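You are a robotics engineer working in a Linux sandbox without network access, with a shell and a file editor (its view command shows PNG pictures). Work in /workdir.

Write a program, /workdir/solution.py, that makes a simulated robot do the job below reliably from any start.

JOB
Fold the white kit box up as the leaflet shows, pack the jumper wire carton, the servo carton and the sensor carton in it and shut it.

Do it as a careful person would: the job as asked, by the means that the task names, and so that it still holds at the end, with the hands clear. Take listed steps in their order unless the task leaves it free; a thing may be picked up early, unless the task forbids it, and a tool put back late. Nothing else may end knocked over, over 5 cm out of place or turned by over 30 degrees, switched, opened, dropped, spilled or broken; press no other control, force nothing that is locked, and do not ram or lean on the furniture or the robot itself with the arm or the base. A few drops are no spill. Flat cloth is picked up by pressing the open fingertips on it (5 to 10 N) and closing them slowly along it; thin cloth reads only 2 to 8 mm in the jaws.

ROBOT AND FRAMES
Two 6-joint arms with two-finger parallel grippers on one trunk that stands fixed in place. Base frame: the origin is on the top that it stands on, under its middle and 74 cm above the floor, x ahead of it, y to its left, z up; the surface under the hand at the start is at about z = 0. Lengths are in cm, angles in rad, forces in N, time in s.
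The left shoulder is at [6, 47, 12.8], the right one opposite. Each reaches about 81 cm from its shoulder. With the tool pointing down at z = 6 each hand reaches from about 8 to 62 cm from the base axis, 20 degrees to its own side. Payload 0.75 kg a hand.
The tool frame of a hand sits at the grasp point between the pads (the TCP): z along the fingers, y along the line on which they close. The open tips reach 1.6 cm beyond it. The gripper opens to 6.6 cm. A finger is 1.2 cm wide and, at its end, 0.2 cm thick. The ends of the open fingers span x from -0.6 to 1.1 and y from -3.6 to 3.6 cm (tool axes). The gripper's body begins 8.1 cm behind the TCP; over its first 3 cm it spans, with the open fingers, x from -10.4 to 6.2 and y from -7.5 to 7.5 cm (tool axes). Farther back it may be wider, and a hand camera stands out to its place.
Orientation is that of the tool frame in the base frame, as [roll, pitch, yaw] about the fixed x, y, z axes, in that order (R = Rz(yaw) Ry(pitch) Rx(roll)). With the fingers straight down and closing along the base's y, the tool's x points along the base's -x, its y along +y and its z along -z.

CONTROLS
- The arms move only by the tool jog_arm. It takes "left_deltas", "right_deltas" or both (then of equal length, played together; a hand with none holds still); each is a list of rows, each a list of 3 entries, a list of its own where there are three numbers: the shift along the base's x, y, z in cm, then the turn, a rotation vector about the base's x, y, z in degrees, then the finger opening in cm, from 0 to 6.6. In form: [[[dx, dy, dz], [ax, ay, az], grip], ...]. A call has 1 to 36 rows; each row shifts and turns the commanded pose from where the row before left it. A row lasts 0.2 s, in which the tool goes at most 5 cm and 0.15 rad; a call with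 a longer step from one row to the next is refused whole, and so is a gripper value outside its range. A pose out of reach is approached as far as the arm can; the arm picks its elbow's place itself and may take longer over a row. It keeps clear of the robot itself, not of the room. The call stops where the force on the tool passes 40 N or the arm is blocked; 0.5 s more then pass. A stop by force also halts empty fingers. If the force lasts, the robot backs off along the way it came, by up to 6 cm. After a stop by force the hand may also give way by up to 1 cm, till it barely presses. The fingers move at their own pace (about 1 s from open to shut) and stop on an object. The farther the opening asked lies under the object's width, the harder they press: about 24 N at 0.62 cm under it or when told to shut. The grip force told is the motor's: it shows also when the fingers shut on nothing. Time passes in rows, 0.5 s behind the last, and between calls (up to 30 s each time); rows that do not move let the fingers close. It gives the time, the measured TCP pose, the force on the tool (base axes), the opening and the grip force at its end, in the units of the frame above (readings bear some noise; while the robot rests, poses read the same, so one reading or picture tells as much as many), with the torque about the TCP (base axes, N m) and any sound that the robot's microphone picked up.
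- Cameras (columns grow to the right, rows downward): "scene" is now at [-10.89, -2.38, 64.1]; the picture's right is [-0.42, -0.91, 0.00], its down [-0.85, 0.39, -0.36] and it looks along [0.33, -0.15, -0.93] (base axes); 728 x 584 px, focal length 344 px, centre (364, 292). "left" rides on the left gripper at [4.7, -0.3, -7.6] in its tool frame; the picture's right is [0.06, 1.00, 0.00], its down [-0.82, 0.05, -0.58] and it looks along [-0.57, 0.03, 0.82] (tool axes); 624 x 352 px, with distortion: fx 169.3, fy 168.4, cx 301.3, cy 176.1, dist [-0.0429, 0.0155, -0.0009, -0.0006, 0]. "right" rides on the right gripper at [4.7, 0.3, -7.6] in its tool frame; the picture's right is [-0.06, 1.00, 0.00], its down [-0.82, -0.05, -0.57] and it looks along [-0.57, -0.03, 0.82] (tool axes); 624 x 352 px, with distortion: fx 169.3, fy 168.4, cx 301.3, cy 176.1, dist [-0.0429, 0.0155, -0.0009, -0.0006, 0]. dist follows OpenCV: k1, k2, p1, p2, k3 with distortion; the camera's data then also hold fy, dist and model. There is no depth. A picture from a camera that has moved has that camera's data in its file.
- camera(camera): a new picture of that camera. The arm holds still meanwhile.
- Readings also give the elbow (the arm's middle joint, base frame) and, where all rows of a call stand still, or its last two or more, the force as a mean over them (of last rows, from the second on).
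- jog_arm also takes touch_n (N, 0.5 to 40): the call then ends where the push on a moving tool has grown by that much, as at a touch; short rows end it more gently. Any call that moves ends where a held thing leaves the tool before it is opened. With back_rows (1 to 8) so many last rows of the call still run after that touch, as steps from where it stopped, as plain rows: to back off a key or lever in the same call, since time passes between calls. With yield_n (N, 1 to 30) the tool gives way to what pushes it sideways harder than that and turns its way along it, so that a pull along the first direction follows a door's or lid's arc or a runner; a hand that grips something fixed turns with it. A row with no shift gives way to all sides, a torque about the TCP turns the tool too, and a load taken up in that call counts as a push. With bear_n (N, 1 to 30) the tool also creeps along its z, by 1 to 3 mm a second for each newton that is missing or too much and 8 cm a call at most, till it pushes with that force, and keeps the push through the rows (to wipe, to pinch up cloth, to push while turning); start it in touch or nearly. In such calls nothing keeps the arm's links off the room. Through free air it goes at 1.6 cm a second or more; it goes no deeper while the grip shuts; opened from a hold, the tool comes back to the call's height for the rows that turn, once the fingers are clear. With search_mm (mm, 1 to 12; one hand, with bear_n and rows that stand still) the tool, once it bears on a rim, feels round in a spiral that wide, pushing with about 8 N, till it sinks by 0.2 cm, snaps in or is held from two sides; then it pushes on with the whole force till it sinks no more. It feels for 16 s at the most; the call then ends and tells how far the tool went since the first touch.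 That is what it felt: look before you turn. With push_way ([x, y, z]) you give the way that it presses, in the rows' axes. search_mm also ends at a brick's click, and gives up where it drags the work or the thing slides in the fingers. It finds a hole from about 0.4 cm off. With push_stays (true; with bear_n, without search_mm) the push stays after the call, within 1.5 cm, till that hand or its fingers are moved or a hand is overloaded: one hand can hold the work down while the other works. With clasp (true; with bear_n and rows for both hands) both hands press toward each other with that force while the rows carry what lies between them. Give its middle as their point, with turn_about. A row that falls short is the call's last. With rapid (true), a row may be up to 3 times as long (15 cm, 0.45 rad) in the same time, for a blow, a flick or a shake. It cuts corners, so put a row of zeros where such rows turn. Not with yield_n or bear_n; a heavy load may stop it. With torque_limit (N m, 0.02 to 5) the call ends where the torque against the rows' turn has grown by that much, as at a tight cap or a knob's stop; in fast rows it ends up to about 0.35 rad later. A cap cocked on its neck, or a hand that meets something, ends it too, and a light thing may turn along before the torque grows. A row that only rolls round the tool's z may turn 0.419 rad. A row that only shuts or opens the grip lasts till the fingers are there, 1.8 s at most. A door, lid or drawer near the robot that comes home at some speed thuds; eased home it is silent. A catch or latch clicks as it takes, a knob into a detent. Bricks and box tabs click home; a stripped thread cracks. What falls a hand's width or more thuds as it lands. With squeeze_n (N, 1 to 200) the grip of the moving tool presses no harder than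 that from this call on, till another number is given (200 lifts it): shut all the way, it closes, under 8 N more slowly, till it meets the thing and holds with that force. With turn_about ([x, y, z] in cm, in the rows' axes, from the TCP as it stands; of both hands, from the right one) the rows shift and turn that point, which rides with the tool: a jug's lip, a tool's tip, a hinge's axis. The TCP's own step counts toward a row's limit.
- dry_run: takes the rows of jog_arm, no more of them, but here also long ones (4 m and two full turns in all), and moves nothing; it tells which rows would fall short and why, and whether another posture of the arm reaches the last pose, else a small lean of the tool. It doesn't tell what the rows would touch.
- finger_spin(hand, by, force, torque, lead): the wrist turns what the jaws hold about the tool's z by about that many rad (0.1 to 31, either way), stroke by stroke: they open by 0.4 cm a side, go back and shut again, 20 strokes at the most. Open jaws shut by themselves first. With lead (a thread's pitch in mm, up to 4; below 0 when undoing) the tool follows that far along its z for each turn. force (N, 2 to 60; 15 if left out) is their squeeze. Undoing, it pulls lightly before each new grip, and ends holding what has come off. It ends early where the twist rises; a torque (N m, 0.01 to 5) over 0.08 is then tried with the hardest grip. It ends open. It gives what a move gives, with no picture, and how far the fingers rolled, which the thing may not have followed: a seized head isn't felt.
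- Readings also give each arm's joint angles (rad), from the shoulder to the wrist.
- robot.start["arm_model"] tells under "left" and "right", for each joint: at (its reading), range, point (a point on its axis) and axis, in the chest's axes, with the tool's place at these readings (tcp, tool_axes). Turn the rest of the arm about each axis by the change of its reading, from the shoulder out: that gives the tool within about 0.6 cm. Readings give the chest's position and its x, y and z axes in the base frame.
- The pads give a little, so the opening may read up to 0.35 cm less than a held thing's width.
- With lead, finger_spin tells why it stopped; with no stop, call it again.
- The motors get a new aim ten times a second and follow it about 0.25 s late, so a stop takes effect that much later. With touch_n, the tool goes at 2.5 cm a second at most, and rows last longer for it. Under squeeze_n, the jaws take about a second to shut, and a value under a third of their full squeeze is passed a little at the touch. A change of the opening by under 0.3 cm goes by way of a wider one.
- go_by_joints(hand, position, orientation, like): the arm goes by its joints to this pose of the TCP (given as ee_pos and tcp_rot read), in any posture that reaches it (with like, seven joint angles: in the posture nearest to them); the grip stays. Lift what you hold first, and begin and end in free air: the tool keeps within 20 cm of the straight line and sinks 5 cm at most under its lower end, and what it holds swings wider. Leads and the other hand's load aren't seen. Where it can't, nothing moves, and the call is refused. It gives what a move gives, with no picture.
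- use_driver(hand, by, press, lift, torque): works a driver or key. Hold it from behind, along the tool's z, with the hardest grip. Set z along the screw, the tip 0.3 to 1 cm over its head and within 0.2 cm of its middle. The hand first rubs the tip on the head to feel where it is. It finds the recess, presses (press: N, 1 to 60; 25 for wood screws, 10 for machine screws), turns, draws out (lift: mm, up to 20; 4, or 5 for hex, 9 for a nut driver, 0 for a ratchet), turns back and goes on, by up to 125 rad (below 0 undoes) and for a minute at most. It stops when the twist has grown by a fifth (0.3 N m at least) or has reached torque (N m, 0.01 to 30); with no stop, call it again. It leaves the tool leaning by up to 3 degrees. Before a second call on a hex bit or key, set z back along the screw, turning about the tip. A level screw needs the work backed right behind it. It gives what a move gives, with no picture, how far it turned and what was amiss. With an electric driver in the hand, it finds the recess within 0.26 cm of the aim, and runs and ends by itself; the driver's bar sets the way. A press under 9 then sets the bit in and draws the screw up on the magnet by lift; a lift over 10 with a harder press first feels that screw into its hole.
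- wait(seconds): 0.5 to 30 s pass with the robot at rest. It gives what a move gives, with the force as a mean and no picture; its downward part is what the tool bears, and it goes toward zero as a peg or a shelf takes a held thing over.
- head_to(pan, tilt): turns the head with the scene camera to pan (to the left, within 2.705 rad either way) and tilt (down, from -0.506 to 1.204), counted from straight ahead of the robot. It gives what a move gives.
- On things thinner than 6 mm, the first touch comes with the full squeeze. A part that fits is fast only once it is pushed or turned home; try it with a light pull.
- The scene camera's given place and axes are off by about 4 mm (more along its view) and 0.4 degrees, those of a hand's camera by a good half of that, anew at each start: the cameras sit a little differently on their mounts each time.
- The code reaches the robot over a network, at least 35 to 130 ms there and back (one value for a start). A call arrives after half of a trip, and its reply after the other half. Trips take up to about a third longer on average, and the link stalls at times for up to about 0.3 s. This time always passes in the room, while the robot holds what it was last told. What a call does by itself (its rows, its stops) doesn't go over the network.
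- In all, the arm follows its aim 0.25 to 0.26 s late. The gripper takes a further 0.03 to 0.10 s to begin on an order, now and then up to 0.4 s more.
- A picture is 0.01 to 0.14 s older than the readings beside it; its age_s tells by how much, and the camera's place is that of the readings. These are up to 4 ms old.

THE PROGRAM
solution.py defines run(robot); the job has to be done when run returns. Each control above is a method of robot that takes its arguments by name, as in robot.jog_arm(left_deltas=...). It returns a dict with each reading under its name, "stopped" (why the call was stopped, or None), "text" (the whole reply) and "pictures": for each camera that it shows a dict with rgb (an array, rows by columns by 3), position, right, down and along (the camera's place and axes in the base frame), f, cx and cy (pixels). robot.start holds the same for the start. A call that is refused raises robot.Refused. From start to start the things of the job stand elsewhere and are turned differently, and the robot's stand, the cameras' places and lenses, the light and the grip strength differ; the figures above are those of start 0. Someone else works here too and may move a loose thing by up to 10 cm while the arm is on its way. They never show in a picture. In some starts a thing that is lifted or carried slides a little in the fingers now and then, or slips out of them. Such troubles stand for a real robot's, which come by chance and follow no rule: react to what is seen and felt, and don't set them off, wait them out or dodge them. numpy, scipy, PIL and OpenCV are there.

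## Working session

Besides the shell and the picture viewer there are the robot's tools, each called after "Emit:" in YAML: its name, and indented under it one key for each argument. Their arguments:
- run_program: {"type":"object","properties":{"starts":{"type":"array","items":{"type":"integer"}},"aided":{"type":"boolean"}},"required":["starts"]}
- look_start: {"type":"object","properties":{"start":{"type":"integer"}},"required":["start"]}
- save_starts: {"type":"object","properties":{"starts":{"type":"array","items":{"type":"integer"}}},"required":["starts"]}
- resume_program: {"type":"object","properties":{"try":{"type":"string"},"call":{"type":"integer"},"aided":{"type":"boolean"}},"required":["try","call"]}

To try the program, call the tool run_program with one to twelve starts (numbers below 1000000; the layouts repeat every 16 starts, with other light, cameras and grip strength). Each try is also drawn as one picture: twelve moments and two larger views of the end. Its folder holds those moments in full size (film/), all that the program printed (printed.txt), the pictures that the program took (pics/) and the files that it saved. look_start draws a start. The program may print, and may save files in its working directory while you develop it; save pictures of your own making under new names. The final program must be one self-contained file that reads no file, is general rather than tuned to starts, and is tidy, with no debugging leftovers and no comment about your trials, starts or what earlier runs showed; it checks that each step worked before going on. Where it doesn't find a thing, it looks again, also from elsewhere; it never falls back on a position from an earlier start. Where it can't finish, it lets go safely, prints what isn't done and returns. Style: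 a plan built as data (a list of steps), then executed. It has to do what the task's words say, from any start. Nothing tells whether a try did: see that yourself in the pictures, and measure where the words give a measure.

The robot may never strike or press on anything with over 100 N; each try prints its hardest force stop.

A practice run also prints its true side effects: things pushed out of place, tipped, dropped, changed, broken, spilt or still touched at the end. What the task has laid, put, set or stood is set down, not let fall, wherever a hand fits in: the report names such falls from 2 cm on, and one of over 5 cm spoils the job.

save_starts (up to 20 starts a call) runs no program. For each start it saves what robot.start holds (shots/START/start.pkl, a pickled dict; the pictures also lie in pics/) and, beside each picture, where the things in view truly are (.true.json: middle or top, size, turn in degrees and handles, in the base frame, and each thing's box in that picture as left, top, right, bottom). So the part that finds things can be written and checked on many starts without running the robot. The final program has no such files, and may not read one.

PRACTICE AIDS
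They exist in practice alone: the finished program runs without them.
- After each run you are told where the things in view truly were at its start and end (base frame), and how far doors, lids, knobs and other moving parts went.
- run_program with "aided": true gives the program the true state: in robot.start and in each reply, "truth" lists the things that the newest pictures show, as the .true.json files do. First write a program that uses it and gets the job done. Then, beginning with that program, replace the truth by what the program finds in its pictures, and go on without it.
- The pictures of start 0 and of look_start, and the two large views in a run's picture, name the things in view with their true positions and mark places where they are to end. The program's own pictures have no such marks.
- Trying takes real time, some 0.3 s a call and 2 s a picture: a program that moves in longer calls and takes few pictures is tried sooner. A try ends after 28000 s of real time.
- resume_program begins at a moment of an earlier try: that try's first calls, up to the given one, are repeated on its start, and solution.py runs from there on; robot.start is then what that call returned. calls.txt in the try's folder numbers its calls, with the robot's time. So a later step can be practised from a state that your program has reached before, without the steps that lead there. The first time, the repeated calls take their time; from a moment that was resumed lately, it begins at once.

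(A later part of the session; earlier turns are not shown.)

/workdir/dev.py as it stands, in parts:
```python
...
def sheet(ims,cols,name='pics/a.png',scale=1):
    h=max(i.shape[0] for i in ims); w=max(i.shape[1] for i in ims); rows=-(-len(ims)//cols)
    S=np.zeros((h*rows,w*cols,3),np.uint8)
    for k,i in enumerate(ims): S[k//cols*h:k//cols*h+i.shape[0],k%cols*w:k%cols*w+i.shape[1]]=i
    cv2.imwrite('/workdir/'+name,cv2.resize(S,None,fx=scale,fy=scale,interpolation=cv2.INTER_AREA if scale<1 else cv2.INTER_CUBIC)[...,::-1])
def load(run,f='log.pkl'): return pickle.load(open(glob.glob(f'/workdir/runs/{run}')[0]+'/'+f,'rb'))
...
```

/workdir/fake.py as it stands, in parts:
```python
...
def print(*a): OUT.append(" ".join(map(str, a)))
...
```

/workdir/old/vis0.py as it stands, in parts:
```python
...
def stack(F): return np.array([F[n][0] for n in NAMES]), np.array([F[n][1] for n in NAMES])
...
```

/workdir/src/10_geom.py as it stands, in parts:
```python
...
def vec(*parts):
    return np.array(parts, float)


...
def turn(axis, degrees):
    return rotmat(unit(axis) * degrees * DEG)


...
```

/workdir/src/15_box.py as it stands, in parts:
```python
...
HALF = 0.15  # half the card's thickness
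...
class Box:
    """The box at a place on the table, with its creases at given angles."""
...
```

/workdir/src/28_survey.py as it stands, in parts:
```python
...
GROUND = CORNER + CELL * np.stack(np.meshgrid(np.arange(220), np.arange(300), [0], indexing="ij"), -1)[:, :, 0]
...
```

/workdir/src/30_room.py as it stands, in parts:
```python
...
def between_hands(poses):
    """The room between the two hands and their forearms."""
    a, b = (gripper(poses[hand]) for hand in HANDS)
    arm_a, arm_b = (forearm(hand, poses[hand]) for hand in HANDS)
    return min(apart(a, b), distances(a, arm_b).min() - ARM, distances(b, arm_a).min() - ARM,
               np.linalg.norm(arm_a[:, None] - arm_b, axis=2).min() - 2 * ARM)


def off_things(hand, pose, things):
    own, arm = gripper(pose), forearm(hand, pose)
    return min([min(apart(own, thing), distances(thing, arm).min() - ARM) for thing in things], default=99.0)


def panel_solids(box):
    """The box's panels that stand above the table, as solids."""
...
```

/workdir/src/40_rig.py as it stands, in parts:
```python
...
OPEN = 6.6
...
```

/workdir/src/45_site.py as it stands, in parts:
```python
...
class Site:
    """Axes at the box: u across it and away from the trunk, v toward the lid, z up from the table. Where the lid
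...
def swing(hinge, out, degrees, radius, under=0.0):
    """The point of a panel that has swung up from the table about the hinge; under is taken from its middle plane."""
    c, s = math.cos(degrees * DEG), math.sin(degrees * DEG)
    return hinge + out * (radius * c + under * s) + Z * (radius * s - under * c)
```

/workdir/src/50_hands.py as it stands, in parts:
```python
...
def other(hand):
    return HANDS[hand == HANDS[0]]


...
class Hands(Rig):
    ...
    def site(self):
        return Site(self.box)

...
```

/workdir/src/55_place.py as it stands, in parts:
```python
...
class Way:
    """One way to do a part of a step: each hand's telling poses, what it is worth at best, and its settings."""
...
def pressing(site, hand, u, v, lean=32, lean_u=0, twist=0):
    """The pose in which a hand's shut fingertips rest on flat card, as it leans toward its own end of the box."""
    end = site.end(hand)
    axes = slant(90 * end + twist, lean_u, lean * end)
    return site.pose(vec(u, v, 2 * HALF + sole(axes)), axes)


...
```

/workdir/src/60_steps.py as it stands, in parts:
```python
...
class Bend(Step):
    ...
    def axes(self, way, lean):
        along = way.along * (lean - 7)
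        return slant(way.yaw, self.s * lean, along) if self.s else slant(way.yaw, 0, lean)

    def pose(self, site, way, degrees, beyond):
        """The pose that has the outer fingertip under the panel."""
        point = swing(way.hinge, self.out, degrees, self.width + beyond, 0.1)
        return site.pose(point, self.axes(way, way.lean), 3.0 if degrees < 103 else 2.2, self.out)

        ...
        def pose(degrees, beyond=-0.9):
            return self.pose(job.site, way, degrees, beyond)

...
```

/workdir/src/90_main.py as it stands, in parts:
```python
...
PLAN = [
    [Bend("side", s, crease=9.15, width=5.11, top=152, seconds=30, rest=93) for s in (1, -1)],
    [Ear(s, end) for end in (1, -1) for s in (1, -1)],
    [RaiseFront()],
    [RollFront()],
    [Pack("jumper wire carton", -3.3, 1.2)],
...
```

```bash
cd /workdir && cat src/x_dev.py | sed -n 1,88p
```

```text
# ================= DEV ONLY
import pickle, copy, os, traceback, time as _time
np.set_printoptions(precision=2, suppress=True, linewidth=200)
_out = open("out.txt", "w")
_print = print
def print(*a): _print(*a, file=_out, flush=True)
TN={'front wall':'front','wall top':'top','inner wall':'inner','back wall':'back','lid flap':'flap','right lid wing':'right wing','left lid wing':'left wing'}
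SHORT={'front':'F','top':'T','inner':'I','back':'B','lid':'L','flap':'P','right side':'Sr','left side':'Sl','right front ear':'fr','left front ear':'fl','right back ear':'br','left back ear':'bl','right wing':'Wr','left wing':'Wl'}
MAXT = 6
_Room = Room.__init__
def _room(s, table, heights): s.given = (table, heights.astype(np.float16)); _Room(s, table, heights)
Room.__init__ = _room
class Job(Job):
    def __init__(s, robot):
        s.robot = robot; s.log = []; s.hist = []; s.true = {}; s.things = {}; s.tilt = 0; s.calls = 0; s.shown = {}; s.fresh = set()
        t = robot.start["time_s"]; s.resumed = t > 1; globals()["A"] = s
        if s.resumed:
            import glob
            H = min((h for f in glob.glob("/workdir/states/*.pkl") for h in pickle.load(open(f, "rb"))),
                    key=lambda h: abs(h[0] - t) * 0.01 + np.abs(h[2] - np.r_[robot.start["left_ee_pos"], robot.start["right_ee_pos"]]).sum() + h[3] * -1e-13)
            s.hist = [H]; print("resumed", H[0], t); s.restore(H[1]); s.reply = robot.start
        else:
            super().__init__(robot)
        s.note(robot.start)
    def begin(s):
        if not s.resumed: super().begin(); s.mark(); s.show("begun")
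    def dump(s):
        d = {k: v for k, v in s.__dict__.items() if k not in ("robot", "log", "hist", "reply", "arms", "belief", "room", "resumed")}
        d["arms"] = {h: {**a.__dict__, "aim": tuple(a.aim)} for h, a in s.arms.items()}; d["belief"] = s.belief.__dict__
        def plain(v):
            if isinstance(v, tuple) and hasattr(v, "_fields"): return ("NT", type(v).__name__, [plain(x) for x in v])
            if isinstance(v, dict): return {k: plain(x) for k, x in v.items()}
            if isinstance(v, list): return [plain(x) for x in v]
            return v
        return {**copy.deepcopy(plain(d)), "room": s.room.given}
    def restore(s, d):
        def rich(v):
            if isinstance(v, tuple) and len(v) == 3 and isinstance(v[0], str) and v[0] == "NT": return globals()[v[1]](*[rich(x) for x in v[2]])
            if isinstance(v, dict): return {k: rich(x) for k, x in v.items()}
            if isinstance(v, list): return [rich(x) for x in v]
            return v
        d = rich(copy.deepcopy(d)); s.arms = {}; table, heights = d.pop("room"); s.room = Room(table, heights.astype(float))
        for h, a in d.pop("arms").items():
            s.arms[h] = Arm.__new__(Arm); s.arms[h].__dict__.update(a); s.arms[h].aim = Pose(*a["aim"])
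        s.belief = Belief.__new__(Belief); s.belief.__dict__.update(d.pop("belief")); s.__dict__.update(d)
    def mark(s): s.hist.append((s.reply["time_s"], s.dump(), np.r_[s.reply["left_ee_pos"], s.reply["right_ee_pos"]], _time.time()))
    def locate(s, *a): super().locate(*a); s.mark()
    def note(s, r):
        for t in r.get("truth", []):
            k = t["name"].replace("white kit box ", ""); k = TN.get(k, k)
            if k == "white kit box": s.true.update(x=t["centre"][0], y=t["centre"][1], yaw=t["yaw"]); s.tilt = t["tilt"]
            elif k in FOLDS: s.true[k] = t["now"]
            else: s.things[k] = t
    def call(s, control, **a):
        s.calls += 1; r = super().call(control, **a); s.note(r)
        extra = [l for l in r.get("text", "").split("\n") if l and not l.startswith(("time_s", "left_", "right_", "chest", "head", "left joints", "right joints", "stops so far", "truth"))]
        if extra and control != "camera": print("   !", r.get("time_s"), [e[:110] for e in extra])
        if control == "camera":
            cam = a["camera"]; pic = dict(r["pictures"][cam]); pic["rgb"] = cv2.imencode(".jpg", pic["rgb"], [cv2.IMWRITE_JPEG_QUALITY, 97, cv2.IMWRITE_JPEG_SAMPLING_FACTOR, cv2.IMWRITE_JPEG_SAMPLING_FACTOR_444])[1]
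            s.log.append(dict(cam=cam, n=s.calls, pic=pic, r={k: v for k, v in s.reply.items() if k not in ("pictures", "truth", "text")}, true=dict(s.true), things=dict(s.things), x=s.belief.x.copy(), P=s.belief.P.astype(np.float32), mounts=s.belief.mounts))
        return r
    def say(s, *a): print(*a)
    def errs(s):
        B = s.belief; e = {k: (B.x[B.KEYS.index(k)] - v + 180) % 360 - 180 for k, v in s.true.items()}
        if not e: return "(%.1f,%.1f,%.0f)" % tuple(B.x[:3])
        return "err(%.2f,%.2f,%.1f) " % tuple(e.get(k, 0) for k in ("x", "y", "yaw")) + " ".join(f"{SHORT[k]}{v:+.0f}" for k, v in e.items() if k in FOLDS and abs(v) > 3)
    def sighted(s, S, votes):
        L = s.log[-1]; L.update(x1=s.belief.x.copy(), uv=S.uv.astype(np.float32), good=S.good)
        print(f"   look#{s.calls} {L['cam'][0]} {sum(S.found.values())}/{sum(S.shown.values())} bad={(votes[S.view.cover(s.box)] < 0).sum() / (1 + np.abs(votes[S.view.cover(s.box)]).sum()):.2f} d={(L['x1'] - L['x'])[:3].round(1)}", s.errs())
    troubles = 0
    def show(s, tag, *hs, finger=None):
        if tag == "trouble":
            s.troubles += 1
            if s.troubles > MAXT: s.show("last trouble", *hs); raise RuntimeError("enough")
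        txt = ""; b = s.site; T = s.true; old = s.shown
        for h in hs:
            txt += f" |{h[0]} {s.fingertip(h, finger).round(2)} F={(s.arms[h].force @ b.R).round().astype(int)} g={s.arms[h].gap:.2f}"
        print(f"#{s.calls} {s.reply['time_s']:.0f}s {tag} ({T.get('x')},{T.get('y')},{T.get('yaw')},t{s.tilt})", " ".join(f"{SHORT[k]}={v:.0f}" for k, v in T.items() if k in FOLDS and abs(v - old.get(k, 0)) > 1.5), txt)
        s.shown = {k: (v if abs(v - old.get(k, 0)) > 1.5 else old.get(k, 0)) for k, v in T.items()}
    def rooms(s, tag, h, poses):
        o = other(h); print("   room", tag, "hands %.1f room %.1f spare %.2f low %.1f" % (min(between_hands({h: p, o: s.pose(o)}) for p in poses), s.room.for_hand(h, poses)[0], min(spare(joints(h, p.p, p.R)) for p in poses), min(gripper(p).points[:, 2].min() for p in poses)), "tip", tip_of(poses[-1]))
_run = run
def run(robot):
    try: _run(robot)
    except Exception: print("\n".join(l for l in traceback.format_exc().split("\n") if "~~" not in l and "^^" not in l)[-900:])
    A.show("END"); print(A.true)
    pickle.dump(A.log, open("log.pkl", "wb")); pickle.dump(A.hist, open("state.pkl", "wb"))
```

```bash
cd /workdir && for s in 51 57 61; do echo "-- $s"; grep -B7 -A2 "^Trouble with the front wall" runs/074_start$s/out.txt | sed -E 's/; the commanded.*//' | grep -vE "^Trouble|leads|touch" | cut -c1-150;  done; python3 - <<'E'
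import json,glob
for f in sorted(glob.glob('/workdir/runs/074_start63/*'))[:12]: print(f)
E
grep -E "^(plan|==|Trouble)|aside" runs/074_start63/out.txt | cut -c1-110 | tail -42
```

```text
-- 51
== the front wall worth=2.5 yaw=0 hand=right
   look#201 l 46/172 bad=0.02 d=[-0.1 -0.   0.2] err(0.18,0.03,0.5) 
   look#208 r 57/134 bad=0.02 d=[-0.1 -0.2 -0.1] err(0.07,-0.19,0.3) 
#210 628s pressed (22.3,12.6,7.0,t0)   |r [ -0.27 -19.19   0.05] F=[ -7 -22  12] g=6.60 |l [-0.22  5.19  0.46] F=[ 0  6 21] g=0.01
#213 636s ajar (22.3,12.6,7.0,t0) T=14 
   ! 636.9 ['stopped in row 3 (right hand): the force on the tool passed its limit at 40 N (the readings are from after the']
#214 637s trouble (22.4,12.7,7.0,t0) T=12  |l [-0.17  5.36  0.46] F=[-1  8  5] g=0.01 |r [  0.06 -20.06   0.76] F=[-1 -1  3] g=2.92
   others [0.5, 0.5, 0.5, 0.36]
-- 57
#264 741s located (15.6,-16.9,19.0,t0)  
plan the front wall room 2.3 move [0. 0. 0.] legs []
== the front wall worth=2.3 yaw=180 hand=right
   look#266 l 49/173 bad=0.02 d=[-0.  -0.1  0.1] err(0.92,-0.09,0.4) 
   look#272 r 58/130 bad=0.01 d=[ 0.1 -0.1 -0.1] err(0.92,-0.00,0.3) 
   ! 756.8 ['stopped in row 3 (right hand): the force on the tool passed its limit at 40 N (the readings are from after the']
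#274 757s trouble (15.7,-17.1,19.0,t0)   |l [-0.08  5.32  0.43] F=[2 8 0] g=0.00 |r [  0.06 -16.54   0.51] F=[3 5 3] g=6.56
   find 0.79 [ 16.6 -17.2  19.3] 
-- 61
   look#204 r 48/212 bad=0.01 d=[-0.1 -0.1 -0.1] err(0.17,-0.21,-0.1) 
#204 592s scooped (19.9,8.4,8.0,t0)  
   look#207 r 74/136 bad=0.02 d=[0.1 0.1 0. ] err(0.24,-0.08,-0.1) 
#209 599s pressed (20.0,8.4,8.0,t0)   |r [ -0.36 -19.21   0.01] F=[ -3 -16  10] g=6.61 |l [-0.26  5.22  0.37] F=[ 0  2 19] g=0.01
#212 606s ajar (20.0,8.4,8.0,t0) T=17 
   ! 607.4 ['stopped in row 4 (right hand): the force on the tool passed its limit at 40 N (the readings are from after the']
#213 607s trouble (20.0,9.0,8.0,t0) F=8 T=18  |l [-0.21  5.26  0.43] F=[ 1 -3  2] g=0.01 |r [  0.31 -20.04   0.81] F=[4 4 0] g=2.95
   find 0.72 [20.1  8.8  7.9] 
/workdir/runs/074_start63/calls.txt
/workdir/runs/074_start63/film
/workdir/runs/074_start63/film.png
/workdir/runs/074_start63/log.pkl
/workdir/runs/074_start63/out.txt
/workdir/runs/074_start63/pics
/workdir/runs/074_start63/printed.txt
/workdir/runs/074_start63/solution.py
/workdir/runs/074_start63/state.pkl
plan the near front ear room 2.4 move [0. 0. 0.] legs []
== the near front ear worth=2.4 flip=1 hand=right
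plan the far back ear room 2.1 move [ 8.  0. 14.] legs [5]
plan the far back ear room 2.1 move [0. 0. 0.] legs []
== the far back ear worth=2.5 flip=1 hand=left
plan the near back ear room 2.1 move [14. -4. 14.] legs [8]
plan the near back ear room 2.1 move [0. 0. 0.] legs []
== the near back ear worth=2.1 flip=-1 hand=right
plan the front wall room 2.3 move [ -8.   6. -14.] legs [5]
plan the front wall room 2.3 move [0. 0. 0.] legs []
== the front wall worth=2.3 yaw=180 hand=right
plan the inner wall room 2.0 move [0. 0. 0.] legs []
== the inner wall worth=2.1 yaw=180 hand=right
plan the jumper wire carton room 2.5 move [0. 0. 0.] legs []
== the jumper wire carton worth=2.5 hand=right flip=180 end=0 lean=0
plan the servo carton room 2.1 move [0. 0. 0.] legs []
== the servo carton worth=2.1 hand=right flip=0 end=0 lean=-22
plan the sensor carton room 2.5 move [0. 0. 0.] legs []
== the sensor carton worth=2.5 hand=right flip=0 end=0 lean=0
plan the far wing room 2.1 move [ -2. -10. -21.] legs [6]
plan the far wing room 2.1 move [0. 0. 0.] legs []
== the far wing worth=2.3 hinge=[ 8.7  22.5   0.15] yaw=90 lean=26 hand=right
plan the near wing room 2.5 move [14. -8. -7.] legs [8]
plan the near wing room 2.5 move [0. 0. 0.] legs []
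== the near wing worth=2.5 hinge=[-8.7  22.5   0.15] yaw=90 lean=26 hand=left
Trouble with the near wing: its edge can't be caught.
plan the near wing room 2.5 move [0. 0. 0.] legs []
== the near wing worth=2.5 hinge=[-8.7  22.5   0.15] yaw=90 lean=26 hand=left
plan the flap room 2.3 move [-8.  2. 14.] legs [5]
plan the flap room 2.3 move [0. 0. 0.] legs []
== the flap worth=2.3 hinge=[ 0.   30.04  0.15] yaw=180 lean=26 hand=left
Trouble with the flap: the left hand has no room for its work.
plan the flap room 2.3 move [0. 4. 0.] legs [3]
plan the flap room 2.3 move [0. 0. 0.] legs []
== the flap worth=2.3 hinge=[ 0.   30.04  0.15] yaw=180 lean=26 hand=left
Trouble with the flap: the left hand has no room for its work.
plan the flap room 2.1 move [-4.  2. -7.] legs [3]
plan the flap room 2.3 move [0. 0. 0.] legs []
== the flap worth=2.3 hinge=[ 0.   30.04  0.15] yaw=180 lean=26 hand=left
plan the lid room 1.9 move [ 8.  8. 21.] legs [6]
plan the lid room 1.9 move [0. 0. 0.] legs []
== the lid worth=1.9 yaw=180 tilt=20 top=46 worth=2.5 worth=2.5 yaw=180
```

```bash
cd /workdir && python3 - <<'E'
from dev import *
log=load('074_start63'); last=None
for L in log:
    t=L['things'].get('label printer')
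    if t and (last is None or np.abs(np.array(t['centre'])-last['centre']).max()>0.05 or t['yaw']!=last['yaw']):
        print(L['n'],L['cam'],t['centre'],t['yaw'],t.get('size')); last=t
    elif t: seen=L['n']
t,h=load('074_start63','state.pkl')[0][1]['room']
print(GROUND[0,0],GROUND[-1,-1],GROUND.shape)
im=np.zeros(t.shape+(3,),np.uint8); im[t]=(60,60,60); hh=h.astype(float)
im[hh>0]=np.stack([np.clip(hh*8+60,0,255)]*2+[hh*0],-1)[hh>0]
def px(p): return (int((p[1]-GROUND[0,0,1])/(GROUND[0,1,1]-GROUND[0,0,1])),int((p[0]-GROUND[0,0,0])/(GROUND[1,0,0]-GROUND[0,0,0])))
t0=[L for L in log if 'label printer' in L['things']][0]['things']['label printer']
c=np.array(t0['centre']); sz=t0['size']; R=turn(Z,t0['yaw'])
P=[c+R@vec(a*sz[0]/2,b*sz[1]/2,0) for a,b in ((1,1),(1,-1),(-1,-1),(-1,1))]
cv2.polylines(im,[np.array([px(p) for p in P])],True,(255,0,0),1)
im=cv2.resize(im[::-1,::-1],None,fx=2,fy=2,interpolation=cv2.INTER_NEAREST)
sc=[L for L in log if L['cam']=='scene'][0]
sheet([im,cv2.imdecode(sc['pic']['rgb'],1)],2)
E
grep -n "^#.*located\|^==" runs/074_start63/out.txt | tail -22 | cut -c1-90
```

```text
5 scene [51.9, -32.0, 6.5] -92.0 [13.0, 17.0, 13.0]
426 scene [51.6, -31.4, 6.5] -98.0 [13.0, 17.0, 13.0]
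[-35. -75.   0.] [74.5 74.5  0. ] (220, 300, 3)
313:== the sensor carton worth=2.5 hand=right flip=0 end=0 lean=0
321:#437 1120s located (17.1,-10.0,24.0,t0)  
328:#444 1140s located (15.1,-20.0,3.0,t0) I=99 
330:== the far wing worth=2.3 hinge=[ 8.7  22.5   0.15] yaw=90 lean=26 hand=right
357:#491 1250s located (14.8,-19.7,1.0,t0) Wr=104 
364:#498 1268s located (28.6,-27.8,-5.0,t0)  
366:== the near wing worth=2.5 hinge=[-8.7  22.5   0.15] yaw=90 lean=26 hand=left
403:#559 1379s located (28.6,-27.8,-5.0,t0)  
405:== the near wing worth=2.5 hinge=[-8.7  22.5   0.15] yaw=90 lean=26 hand=left
420:#584 1456s located (28.4,-28.0,-5.0,t0) Wl=95 
427:#591 1471s located (20.3,-26.1,9.0,t0)  
429:== the flap worth=2.3 hinge=[ 0.   30.04  0.15] yaw=180 lean=26 hand=left
458:#636 1552s located (20.6,-27.4,9.0,t0)  
465:#643 1565s located (20.6,-23.3,10.0,t0)  
467:== the flap worth=2.3 hinge=[ 0.   30.04  0.15] yaw=180 lean=26 hand=left
491:#680 1631s located (21.0,-24.5,11.0,t0)  
498:#687 1645s located (17.1,-22.5,4.0,t0)  
500:== the flap worth=2.3 hinge=[ 0.   30.04  0.15] yaw=180 lean=26 hand=left
517:#716 1699s located (17.1,-22.9,4.0,t0) P=67 
524:#723 1715s located (25.1,-14.6,24.0,t0)  
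526:== the lid worth=1.9 yaw=180 tilt=20 top=46 worth=2.5 worth=2.5 yaw=180
562:#776 1843s located (25.3,-15.3,25.0,t0) B=88 
```

View /workdir/pics/a.png

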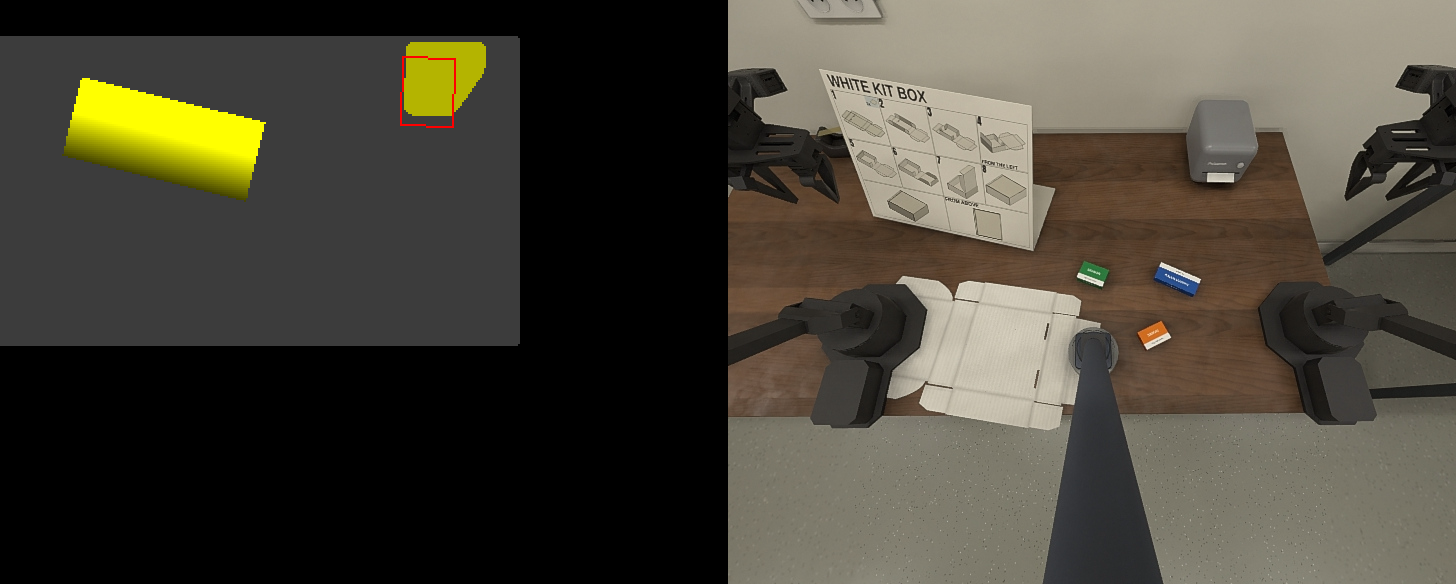

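```bash
cd /workdir && cat src/28_survey.py | sed -n 1,99p; sed -n 296,314p runs/074_start63/out.txt | cut -c1-170; grep aside runs/074_start63/out.txt
```

```text
# ---------------------------------------------------------------- the table from above

CELL = 0.5
CORNER = vec(-35, -75, 0)
GROUND = CORNER + CELL * np.stack(np.meshgrid(np.arange(220), np.arange(300), [0], indexing="ij"), -1)[:, :, 0]
WORK = vec(15, 0, 0)  # about the middle of where the hands work
LEAFLET_LEAN, LEAFLET_HEIGHT, THING_HEIGHT = 25, 27, 15


def cells(points):
    """Column and row of points in the map, as OpenCV takes them."""
    return np.round((points - CORNER)[..., 1::-1] / CELL).astype(np.int32)


def painted(outlines, grown=0.0):
    """The map of what lies within so far of any of the outlines."""
    mask = np.zeros(GROUND.shape[:2], np.uint8)
    for outline in outlines:
        cv2.fillPoly(mask, [cells(outline)], 1)
    return depth(mask) > -grown


def depth(mask):
    """How far each cell lies inside the mask; outside it, below zero."""
    inside, outside = (cv2.distanceTransform(part.astype(np.uint8), cv2.DIST_L2, 0) for part in (mask > 0, mask == 0))
    return np.clip(CELL * (inside - outside) - CELL / 2 * np.sign(inside - outside), -99, 99)


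def patches(mask, area):
    """The connected parts of the mask that cover so many cm², largest first."""
    _, labels, stats, _ = cv2.connectedComponentsWithStats(mask.astype(np.uint8))
    sizes = stats[1:, cv2.CC_STAT_AREA] * CELL ** 2
    return [labels == k + 1 for k in np.argsort(-sizes) if sizes[k] >= area]


def hull(points):
    return points[cv2.convexHull(points[:, :2].astype(np.float32), returnPoints=False)[:, 0]]


def cast(view, points):
    """Where on the table the camera sees these points."""
    return view.p + (points - view.p) * view.p[2] / np.maximum(view.p[2] - points[..., 2:], 5)


class Survey:
    """A picture laid flat on the table. Bodies are clouds of points that hide it."""

    def __init__(self, view, bodies):
        self.view = view
        self.seen = view.shows(GROUND) & ~painted([hull(cast(view, body)) for body in bodies], 0.5)
        votes = self.seen * view.card_or_wood(view.colours(view.pixels(GROUND)))
        self.card, self.wood = votes > 0, votes < 0

    def outlines(self, box):
        return [cast(self.view, box.corners(name)) for name in NAMES]

    def find_box(self, box, reach, turns):
        """The place, within reach and turned by one of the turns, where the box's outline parts card from wood."""
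        contrast, best = self.card.astype(np.float32) - self.wood, (-1, None)
        column, row = cells(box.centre)
        near = np.linalg.norm(GROUND - box.centre, axis=2) <= reach
        for yaw in box.yaw + np.array(turns):
            inside = depth(painted(self.outlines(Box(*box.centre[:2], yaw, box.folds))))
            rim = np.pad(np.sign(inside) * (np.abs(inside) < 1.5), 80)[row:row + 161, column:column + 161]
            score = cv2.filter2D(contrast, -1, rim / np.abs(rim).sum(), borderType=cv2.BORDER_CONSTANT) * near
            at = np.unravel_index(np.argmax(score), score.shape)
            if score[at] > best[0]:
                best = (score[at], (*(box.centre + GROUND[at] - GROUND[row, column])[:2], yaw))
        return best

    def table(self):
        wood = depth(self.wood) > 1
        corners = cv2.boxPoints(cv2.minAreaRect(GROUND[patches(depth(wood) > -12, 0)[0] & wood][:, :2].astype(np.float32)))
        return painted([np.c_[corners, np.zeros(4)]], 1.0)

    def heights(self, table, known):
        """How high the things stand that are on the table but not within the known outlines."""
        strange = (depth(table) > 1.5) & self.seen & ~self.wood & ~painted(known, 1.0)
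        strange = depth(depth(strange) > 2) > -2
        height = np.zeros(table.shape)
        for board in patches(strange & self.card, 150)[:1]:
            height = self.leaning_board(GROUND[board])
            strange &= ~painted([hull(GROUND[board])], 2.0)
        return np.maximum(height, THING_HEIGHT * (sum(patches(strange, 25)) > 0))

    def leaning_board(self, points):
        """The heights of the leaflet, which shows at these points and leans away from its foot."""
        def on_foot(away):
            back = points @ away
            return (back < np.percentile(back, 0.3) + 1).sum()

        away = max((turn(Z, a) @ X * np.sign(points[:, 0].mean() - WORK[0]) for a in range(-40, 41)), key=on_foot)
        foot, way = np.percentile(points @ away, 0.3), np.cross(Z, away)
        middle = np.median(points[points @ away < foot + 1] @ way)
        along, back = GROUND @ way - middle, GROUND @ away - foot
        bare = along[(depth(self.wood) > 0.5) & (np.abs(back - 2.5) < 0.5)]
        within = (along > bare[bare < 0].max(initial=-42)) & (along < bare[bare > 0].min(initial=42))
        return within * (back > -0.3) * (back < 20) * np.clip(1.5 + back / math.tan(LEAFLET_LEAN * DEG), 0, LEAFLET_HEIGHT)
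   look#410 r 61/163 bad=0.00 d=[-0.   0.  -0.1] err(0.11,0.09,-0.5) I-4 T+5
#411 1064s down (17.1,-10.0,24.0,t0)   |r [-3.37  1.21  0.87] F=[ 0 -1 10] g=4.01
   laid [-0.08  0.23  0.  ] -269.94237541236225
   find 0.78 [ 17.2  -9.9 383.5] 
   look#415 s 423/458 bad=0.01 d=[ 0.  0. -0.] err(0.14,0.11,-0.5) I-4 T+5
#415 1071s located (17.1,-10.0,24.0,t0)  
plan the servo carton room 2.1 move [0. 0. 0.] legs []
== the servo carton worth=2.1 hand=right flip=0 end=0 lean=-22
   near Lying(p=array([ 45.84, -47.94,   0.  ]), yaw=70.01954650878906) [45.5, -47.9, 1.0] -110.0
#418 1081s gripped (17.1,-10.0,24.0,t0)   |r [ 10.98 -46.29   0.65] F=[-5  4  2] g=3.82
   look#421 r 111/223 bad=0.24 d=[ 0.  -0.  -0.3] err(0.15,0.07,-0.8) I-4 T+5
#422 1089s down (17.1,-10.0,24.0,t0)   |r [3.13 4.21 0.87] F=[2 0 8] g=3.82
   laid [-0.04  0.07 -0.  ] -269.87611812304203
   find 0.78 [ 17.3  -9.9 383.2] 
   look#426 s 424/458 bad=0.03 d=[-0.   0.   0.3] err(0.15,0.11,-0.4) I-4 T+5
#426 1096s located (17.1,-10.0,24.0,t0)  
plan the sensor carton room 2.5 move [0. 0. 0.] legs []
== the sensor carton worth=2.5 hand=right flip=0 end=0 lean=0
   near Lying(p=array([ 36.96, -44.78,   0.  ]), yaw=67.15433502197266) [36.7, -44.8, 1.0] -113.0
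   aside sensor carton right 180 0 Lying(p=array([ 37., -45.,   0.]), yaw=np.float64(67.50889587402344))
   aside jumper wire carton right 180 0 Lying(p=array([ 25., -42.,   0.]), yaw=np.float64(63.53986358642578))
   aside servo carton right 0 -22 Lying(p=array([ 46., -48.,   0.]), yaw=np.float64(70.8458194732666))
```

```bash
cd /workdir && grep -h -A1 "^Trouble with the flap: a move" runs/073*/out.txt | grep "^#" | cut -c1-170; grep -h -A12 "scooped.*P=[89]" runs/073_start36/out.txt runs/074_start58/out.txt| grep -E "^#" | cut -c1-150; cat > t15.py <<'E'
from dev import *
box=Box(20,0,0,{"left side":90,"right side":90,"left front ear":90,"left back ear":90,"right front ear":90,"right back ear":90,"front":90,"top":90,"inner":90,"left wing":100,"right wing":100}); site=Site(box)
b=PLAN[-2][0]
pan=panel_solids(box)
for v in (21,22,23,24):
  for tilt in (32,38,44):
    for du in (0,4,7):
      out=[]
      for lean in (26,16):
        hand=site.back; end=1
        way=Way({},hinge=vec(du*0.5,30.04,HALF),yaw=180,along=0,lean=lean)
        edges=[swing(way.hinge,b.out,a,b.width+0.6) for a in (0,49)]
        work=[site.pose(e,b.axes(way,7),OPEN,b.out) for e in edges]+[b.pose(site,way,*at) for at in ((40,1.5),(4,1),(80,-.9),(122,-.9))]
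        h=pressing(site,other(hand),-du*0.5,v,tilt)
        out.append([between_hands({hand:p,other(hand):h}) for p in work])
      print(v,tilt,du,"wall %.2f"%off_things(other(hand),h,pan),np.round(out[0],1))
E
python3 t15.py
```

```text
#425 1092s trouble (21.4,-6.5,3.0,t0) P=12  |l [ 4.24 31.64  3.16] F=[ 2 -4  2] g=4.92 |r [ 4.04 20.81  0.67] F=[-3 -3  1] g=0.00
#502 1250s trouble (16.5,3.3,-177.0,t0) P=20  |l [ 4.25 20.81  0.7 ] F=[-2 -5  1] g=0.00 |r [ 4.47 30.49  3.97] F=[ 3 -3  1] g=3.63
#413 1112s trouble (21.5,-3.3,1.0,t0) P=20  |l [ 4.25 30.95  4.05] F=[ 3 -2  4] g=4.94 |r [ 4.08 20.76  0.6 ] F=[ 0 -5  2] g=0.00
#437 1150s trouble (16.5,-2.9,-4.0,t0) P=2  |l [ 3.97 33.16  0.87] F=[2 1 3] g=3.07 |r [ 3.76 20.89  0.6 ] F=[-1 -5  1] g=0.02
#399 1047s trouble (19.8,5.2,-176.0,t0) P=19  |l [ 0.24 21.05  0.73] F=[-2 -3  2] g=0.02 |r [ 0.24 30.95  3.89] F=[ 4 -3  2] g=4.13
#390 1018s trouble (16.1,5.4,-176.0,t0) P=17  |l [ 3.98 21.07  0.72] F=[ 0 -1  1] g=0.01 |r [ 4.45 31.02  3.69] F=[ 7 -4  0] g=3.46
#457 1198s scooped (17.9,4.8,179.0,t0) P=97 
#458 1201s over -0.2 (17.9,4.8,179.0,t0) P=120  |r [ 4.09 28.45  3.05] F=[-6 12  2] g=3.03
#459 1202s over 1.6 (17.9,4.8,179.0,t0) P=122  |r [ 4.09 28.35  3.01] F=[-6 12  2] g=3.04
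#465 1215s located (17.8,5.1,179.0,t0) P=66 
#468 1223s pinched (17.8,5.3,179.0,t0)   |l [ 0.26 -8.47  2.86] F=[ 3  6 12] g=0.85
#469 1224s carried (19.4,3.3,-174.0,t0)   |l [ 0.89 -6.45  2.85] F=[ -2 -12   0] g=0.85
#492 1217s scooped (21.0,5.4,-178.0,t0) P=90 
#493 1219s over -3.0 (21.0,5.4,-178.0,t0) P=119  |r [ 0.02 28.61  3.07] F=[-6 11  2] g=2.26
#494 1220s over -1.0 (21.0,5.4,-178.0,t0) P=121  |r [-0.02 28.49  3.06] F=[-5 11  1] g=2.28
#495 1221s over 2.3 (21.0,5.4,-178.0,t0) P=124  |r [-0.1  28.27  3.07] F=[-6 11  0] g=2.28
#501 1235s located (21.0,5.4,-178.0,t0) P=67 
#506 1245s held (21.0,5.4,-178.0,t0) T=91 I=88  |l [-0.03 -7.59  5.77] F=[ 4  4 21] g=5.05
21 32 0 wall 2.75 [ 3.1 -0.3  6.3  7.8  2.5  0.8]
21 32 4 wall 2.36 [ 3.1 -0.3  6.3  7.8  2.5  0.8]
21 32 7 wall 1.65 [3.7 2.  6.6 8.  3.2 2.2]
21 38 0 wall 1.89 [4.3 1.3 7.9 9.4 4.2 2.4]
21 38 4 wall 1.25 [4.3 1.3 7.9 9.4 4.2 2.4]
21 38 7 wall 1.25 [4.8 2.4 8.2 9.6 4.6 3.1]
21 44 0 wall 1.45 [ 5.3  2.9  9.6 10.4  5.8  4. ]
21 44 4 wall 0.36 [ 5.3  2.9  9.6 10.4  5.8  4. ]
21 44 7 wall 0.36 [ 5.8  3.6  9.8 10.9  6.1  4.5]
22 32 0 wall 2.88 [ 2.6 -0.7  5.3  6.9  1.5 -0.1]
22 32 4 wall 2.84 [ 2.6 -0.7  5.3  6.9  1.5 -0.1]
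22 32 7 wall 1.65 [3.3 2.  5.7 7.2 2.5 2. ]
22 38 0 wall 2.16 [3.7 0.3 6.9 8.5 3.2 1.5]
22 38 4 wall 2.08 [3.7 0.3 6.9 8.5 3.2 1.5]
22 38 7 wall 1.65 [4.2 2.  7.2 8.7 3.8 2.5]
22 44 0 wall 1.55 [4.4 1.9 8.6 9.4 4.8 3. ]
22 44 4 wall 1.36 [4.4 1.9 8.6 9.4 4.8 3. ]
22 44 7 wall 1.36 [ 5.   2.8  8.8 10.   5.2  3.6]
23 32 0 wall 2.88 [ 2.1 -1.5  4.3  6.   0.6 -1. ]
23 32 4 wall 2.84 [ 2.1 -1.   4.3  6.   0.6 -1. ]
23 32 7 wall 1.65 [2.9 2.  4.7 6.3 2.1 2. ]
23 38 0 wall 2.15 [ 3.1 -0.5  5.9  7.6  2.2  0.6]
23 38 4 wall 2.21 [ 3.1 -0.5  5.9  7.6  2.2  0.6]
23 38 7 wall 1.65 [3.6 2.  6.2 7.8 3.  2.1]
23 44 0 wall 1.36 [3.4 1.  7.6 8.4 3.8 2.1]
23 44 4 wall 1.28 [3.4 1.  7.6 8.4 3.8 2.1]
23 44 7 wall 1.27 [4.  2.2 7.8 9.1 4.3 2.9]
24 32 0 wall 2.88 [ 1.5 -2.   3.3  5.1 -0.3 -0.7]
24 32 4 wall 2.86 [ 1.5 -1.   3.3  5.1 -0.3 -0.7]
24 32 7 wall 1.65 [2.3 1.8 3.8 5.5 2.  2. ]
24 38 0 wall 2.15 [ 2.1 -0.9  4.9  6.7  1.3 -0.3]
24 38 4 wall 2.07 [ 2.2 -0.9  4.9  6.7  1.3 -0.3]
24 38 7 wall 1.65 [2.7 2.  5.3 6.9 2.4 2. ]
24 44 0 wall 1.36 [ 2.4 -0.   6.6  7.4  2.9  1.2]
24 44 4 wall 1.41 [ 2.5 -0.   6.6  7.4  2.9  1.2]
24 44 7 wall 1.27 [3.1 2.  6.9 8.2 3.5 2.4]
```

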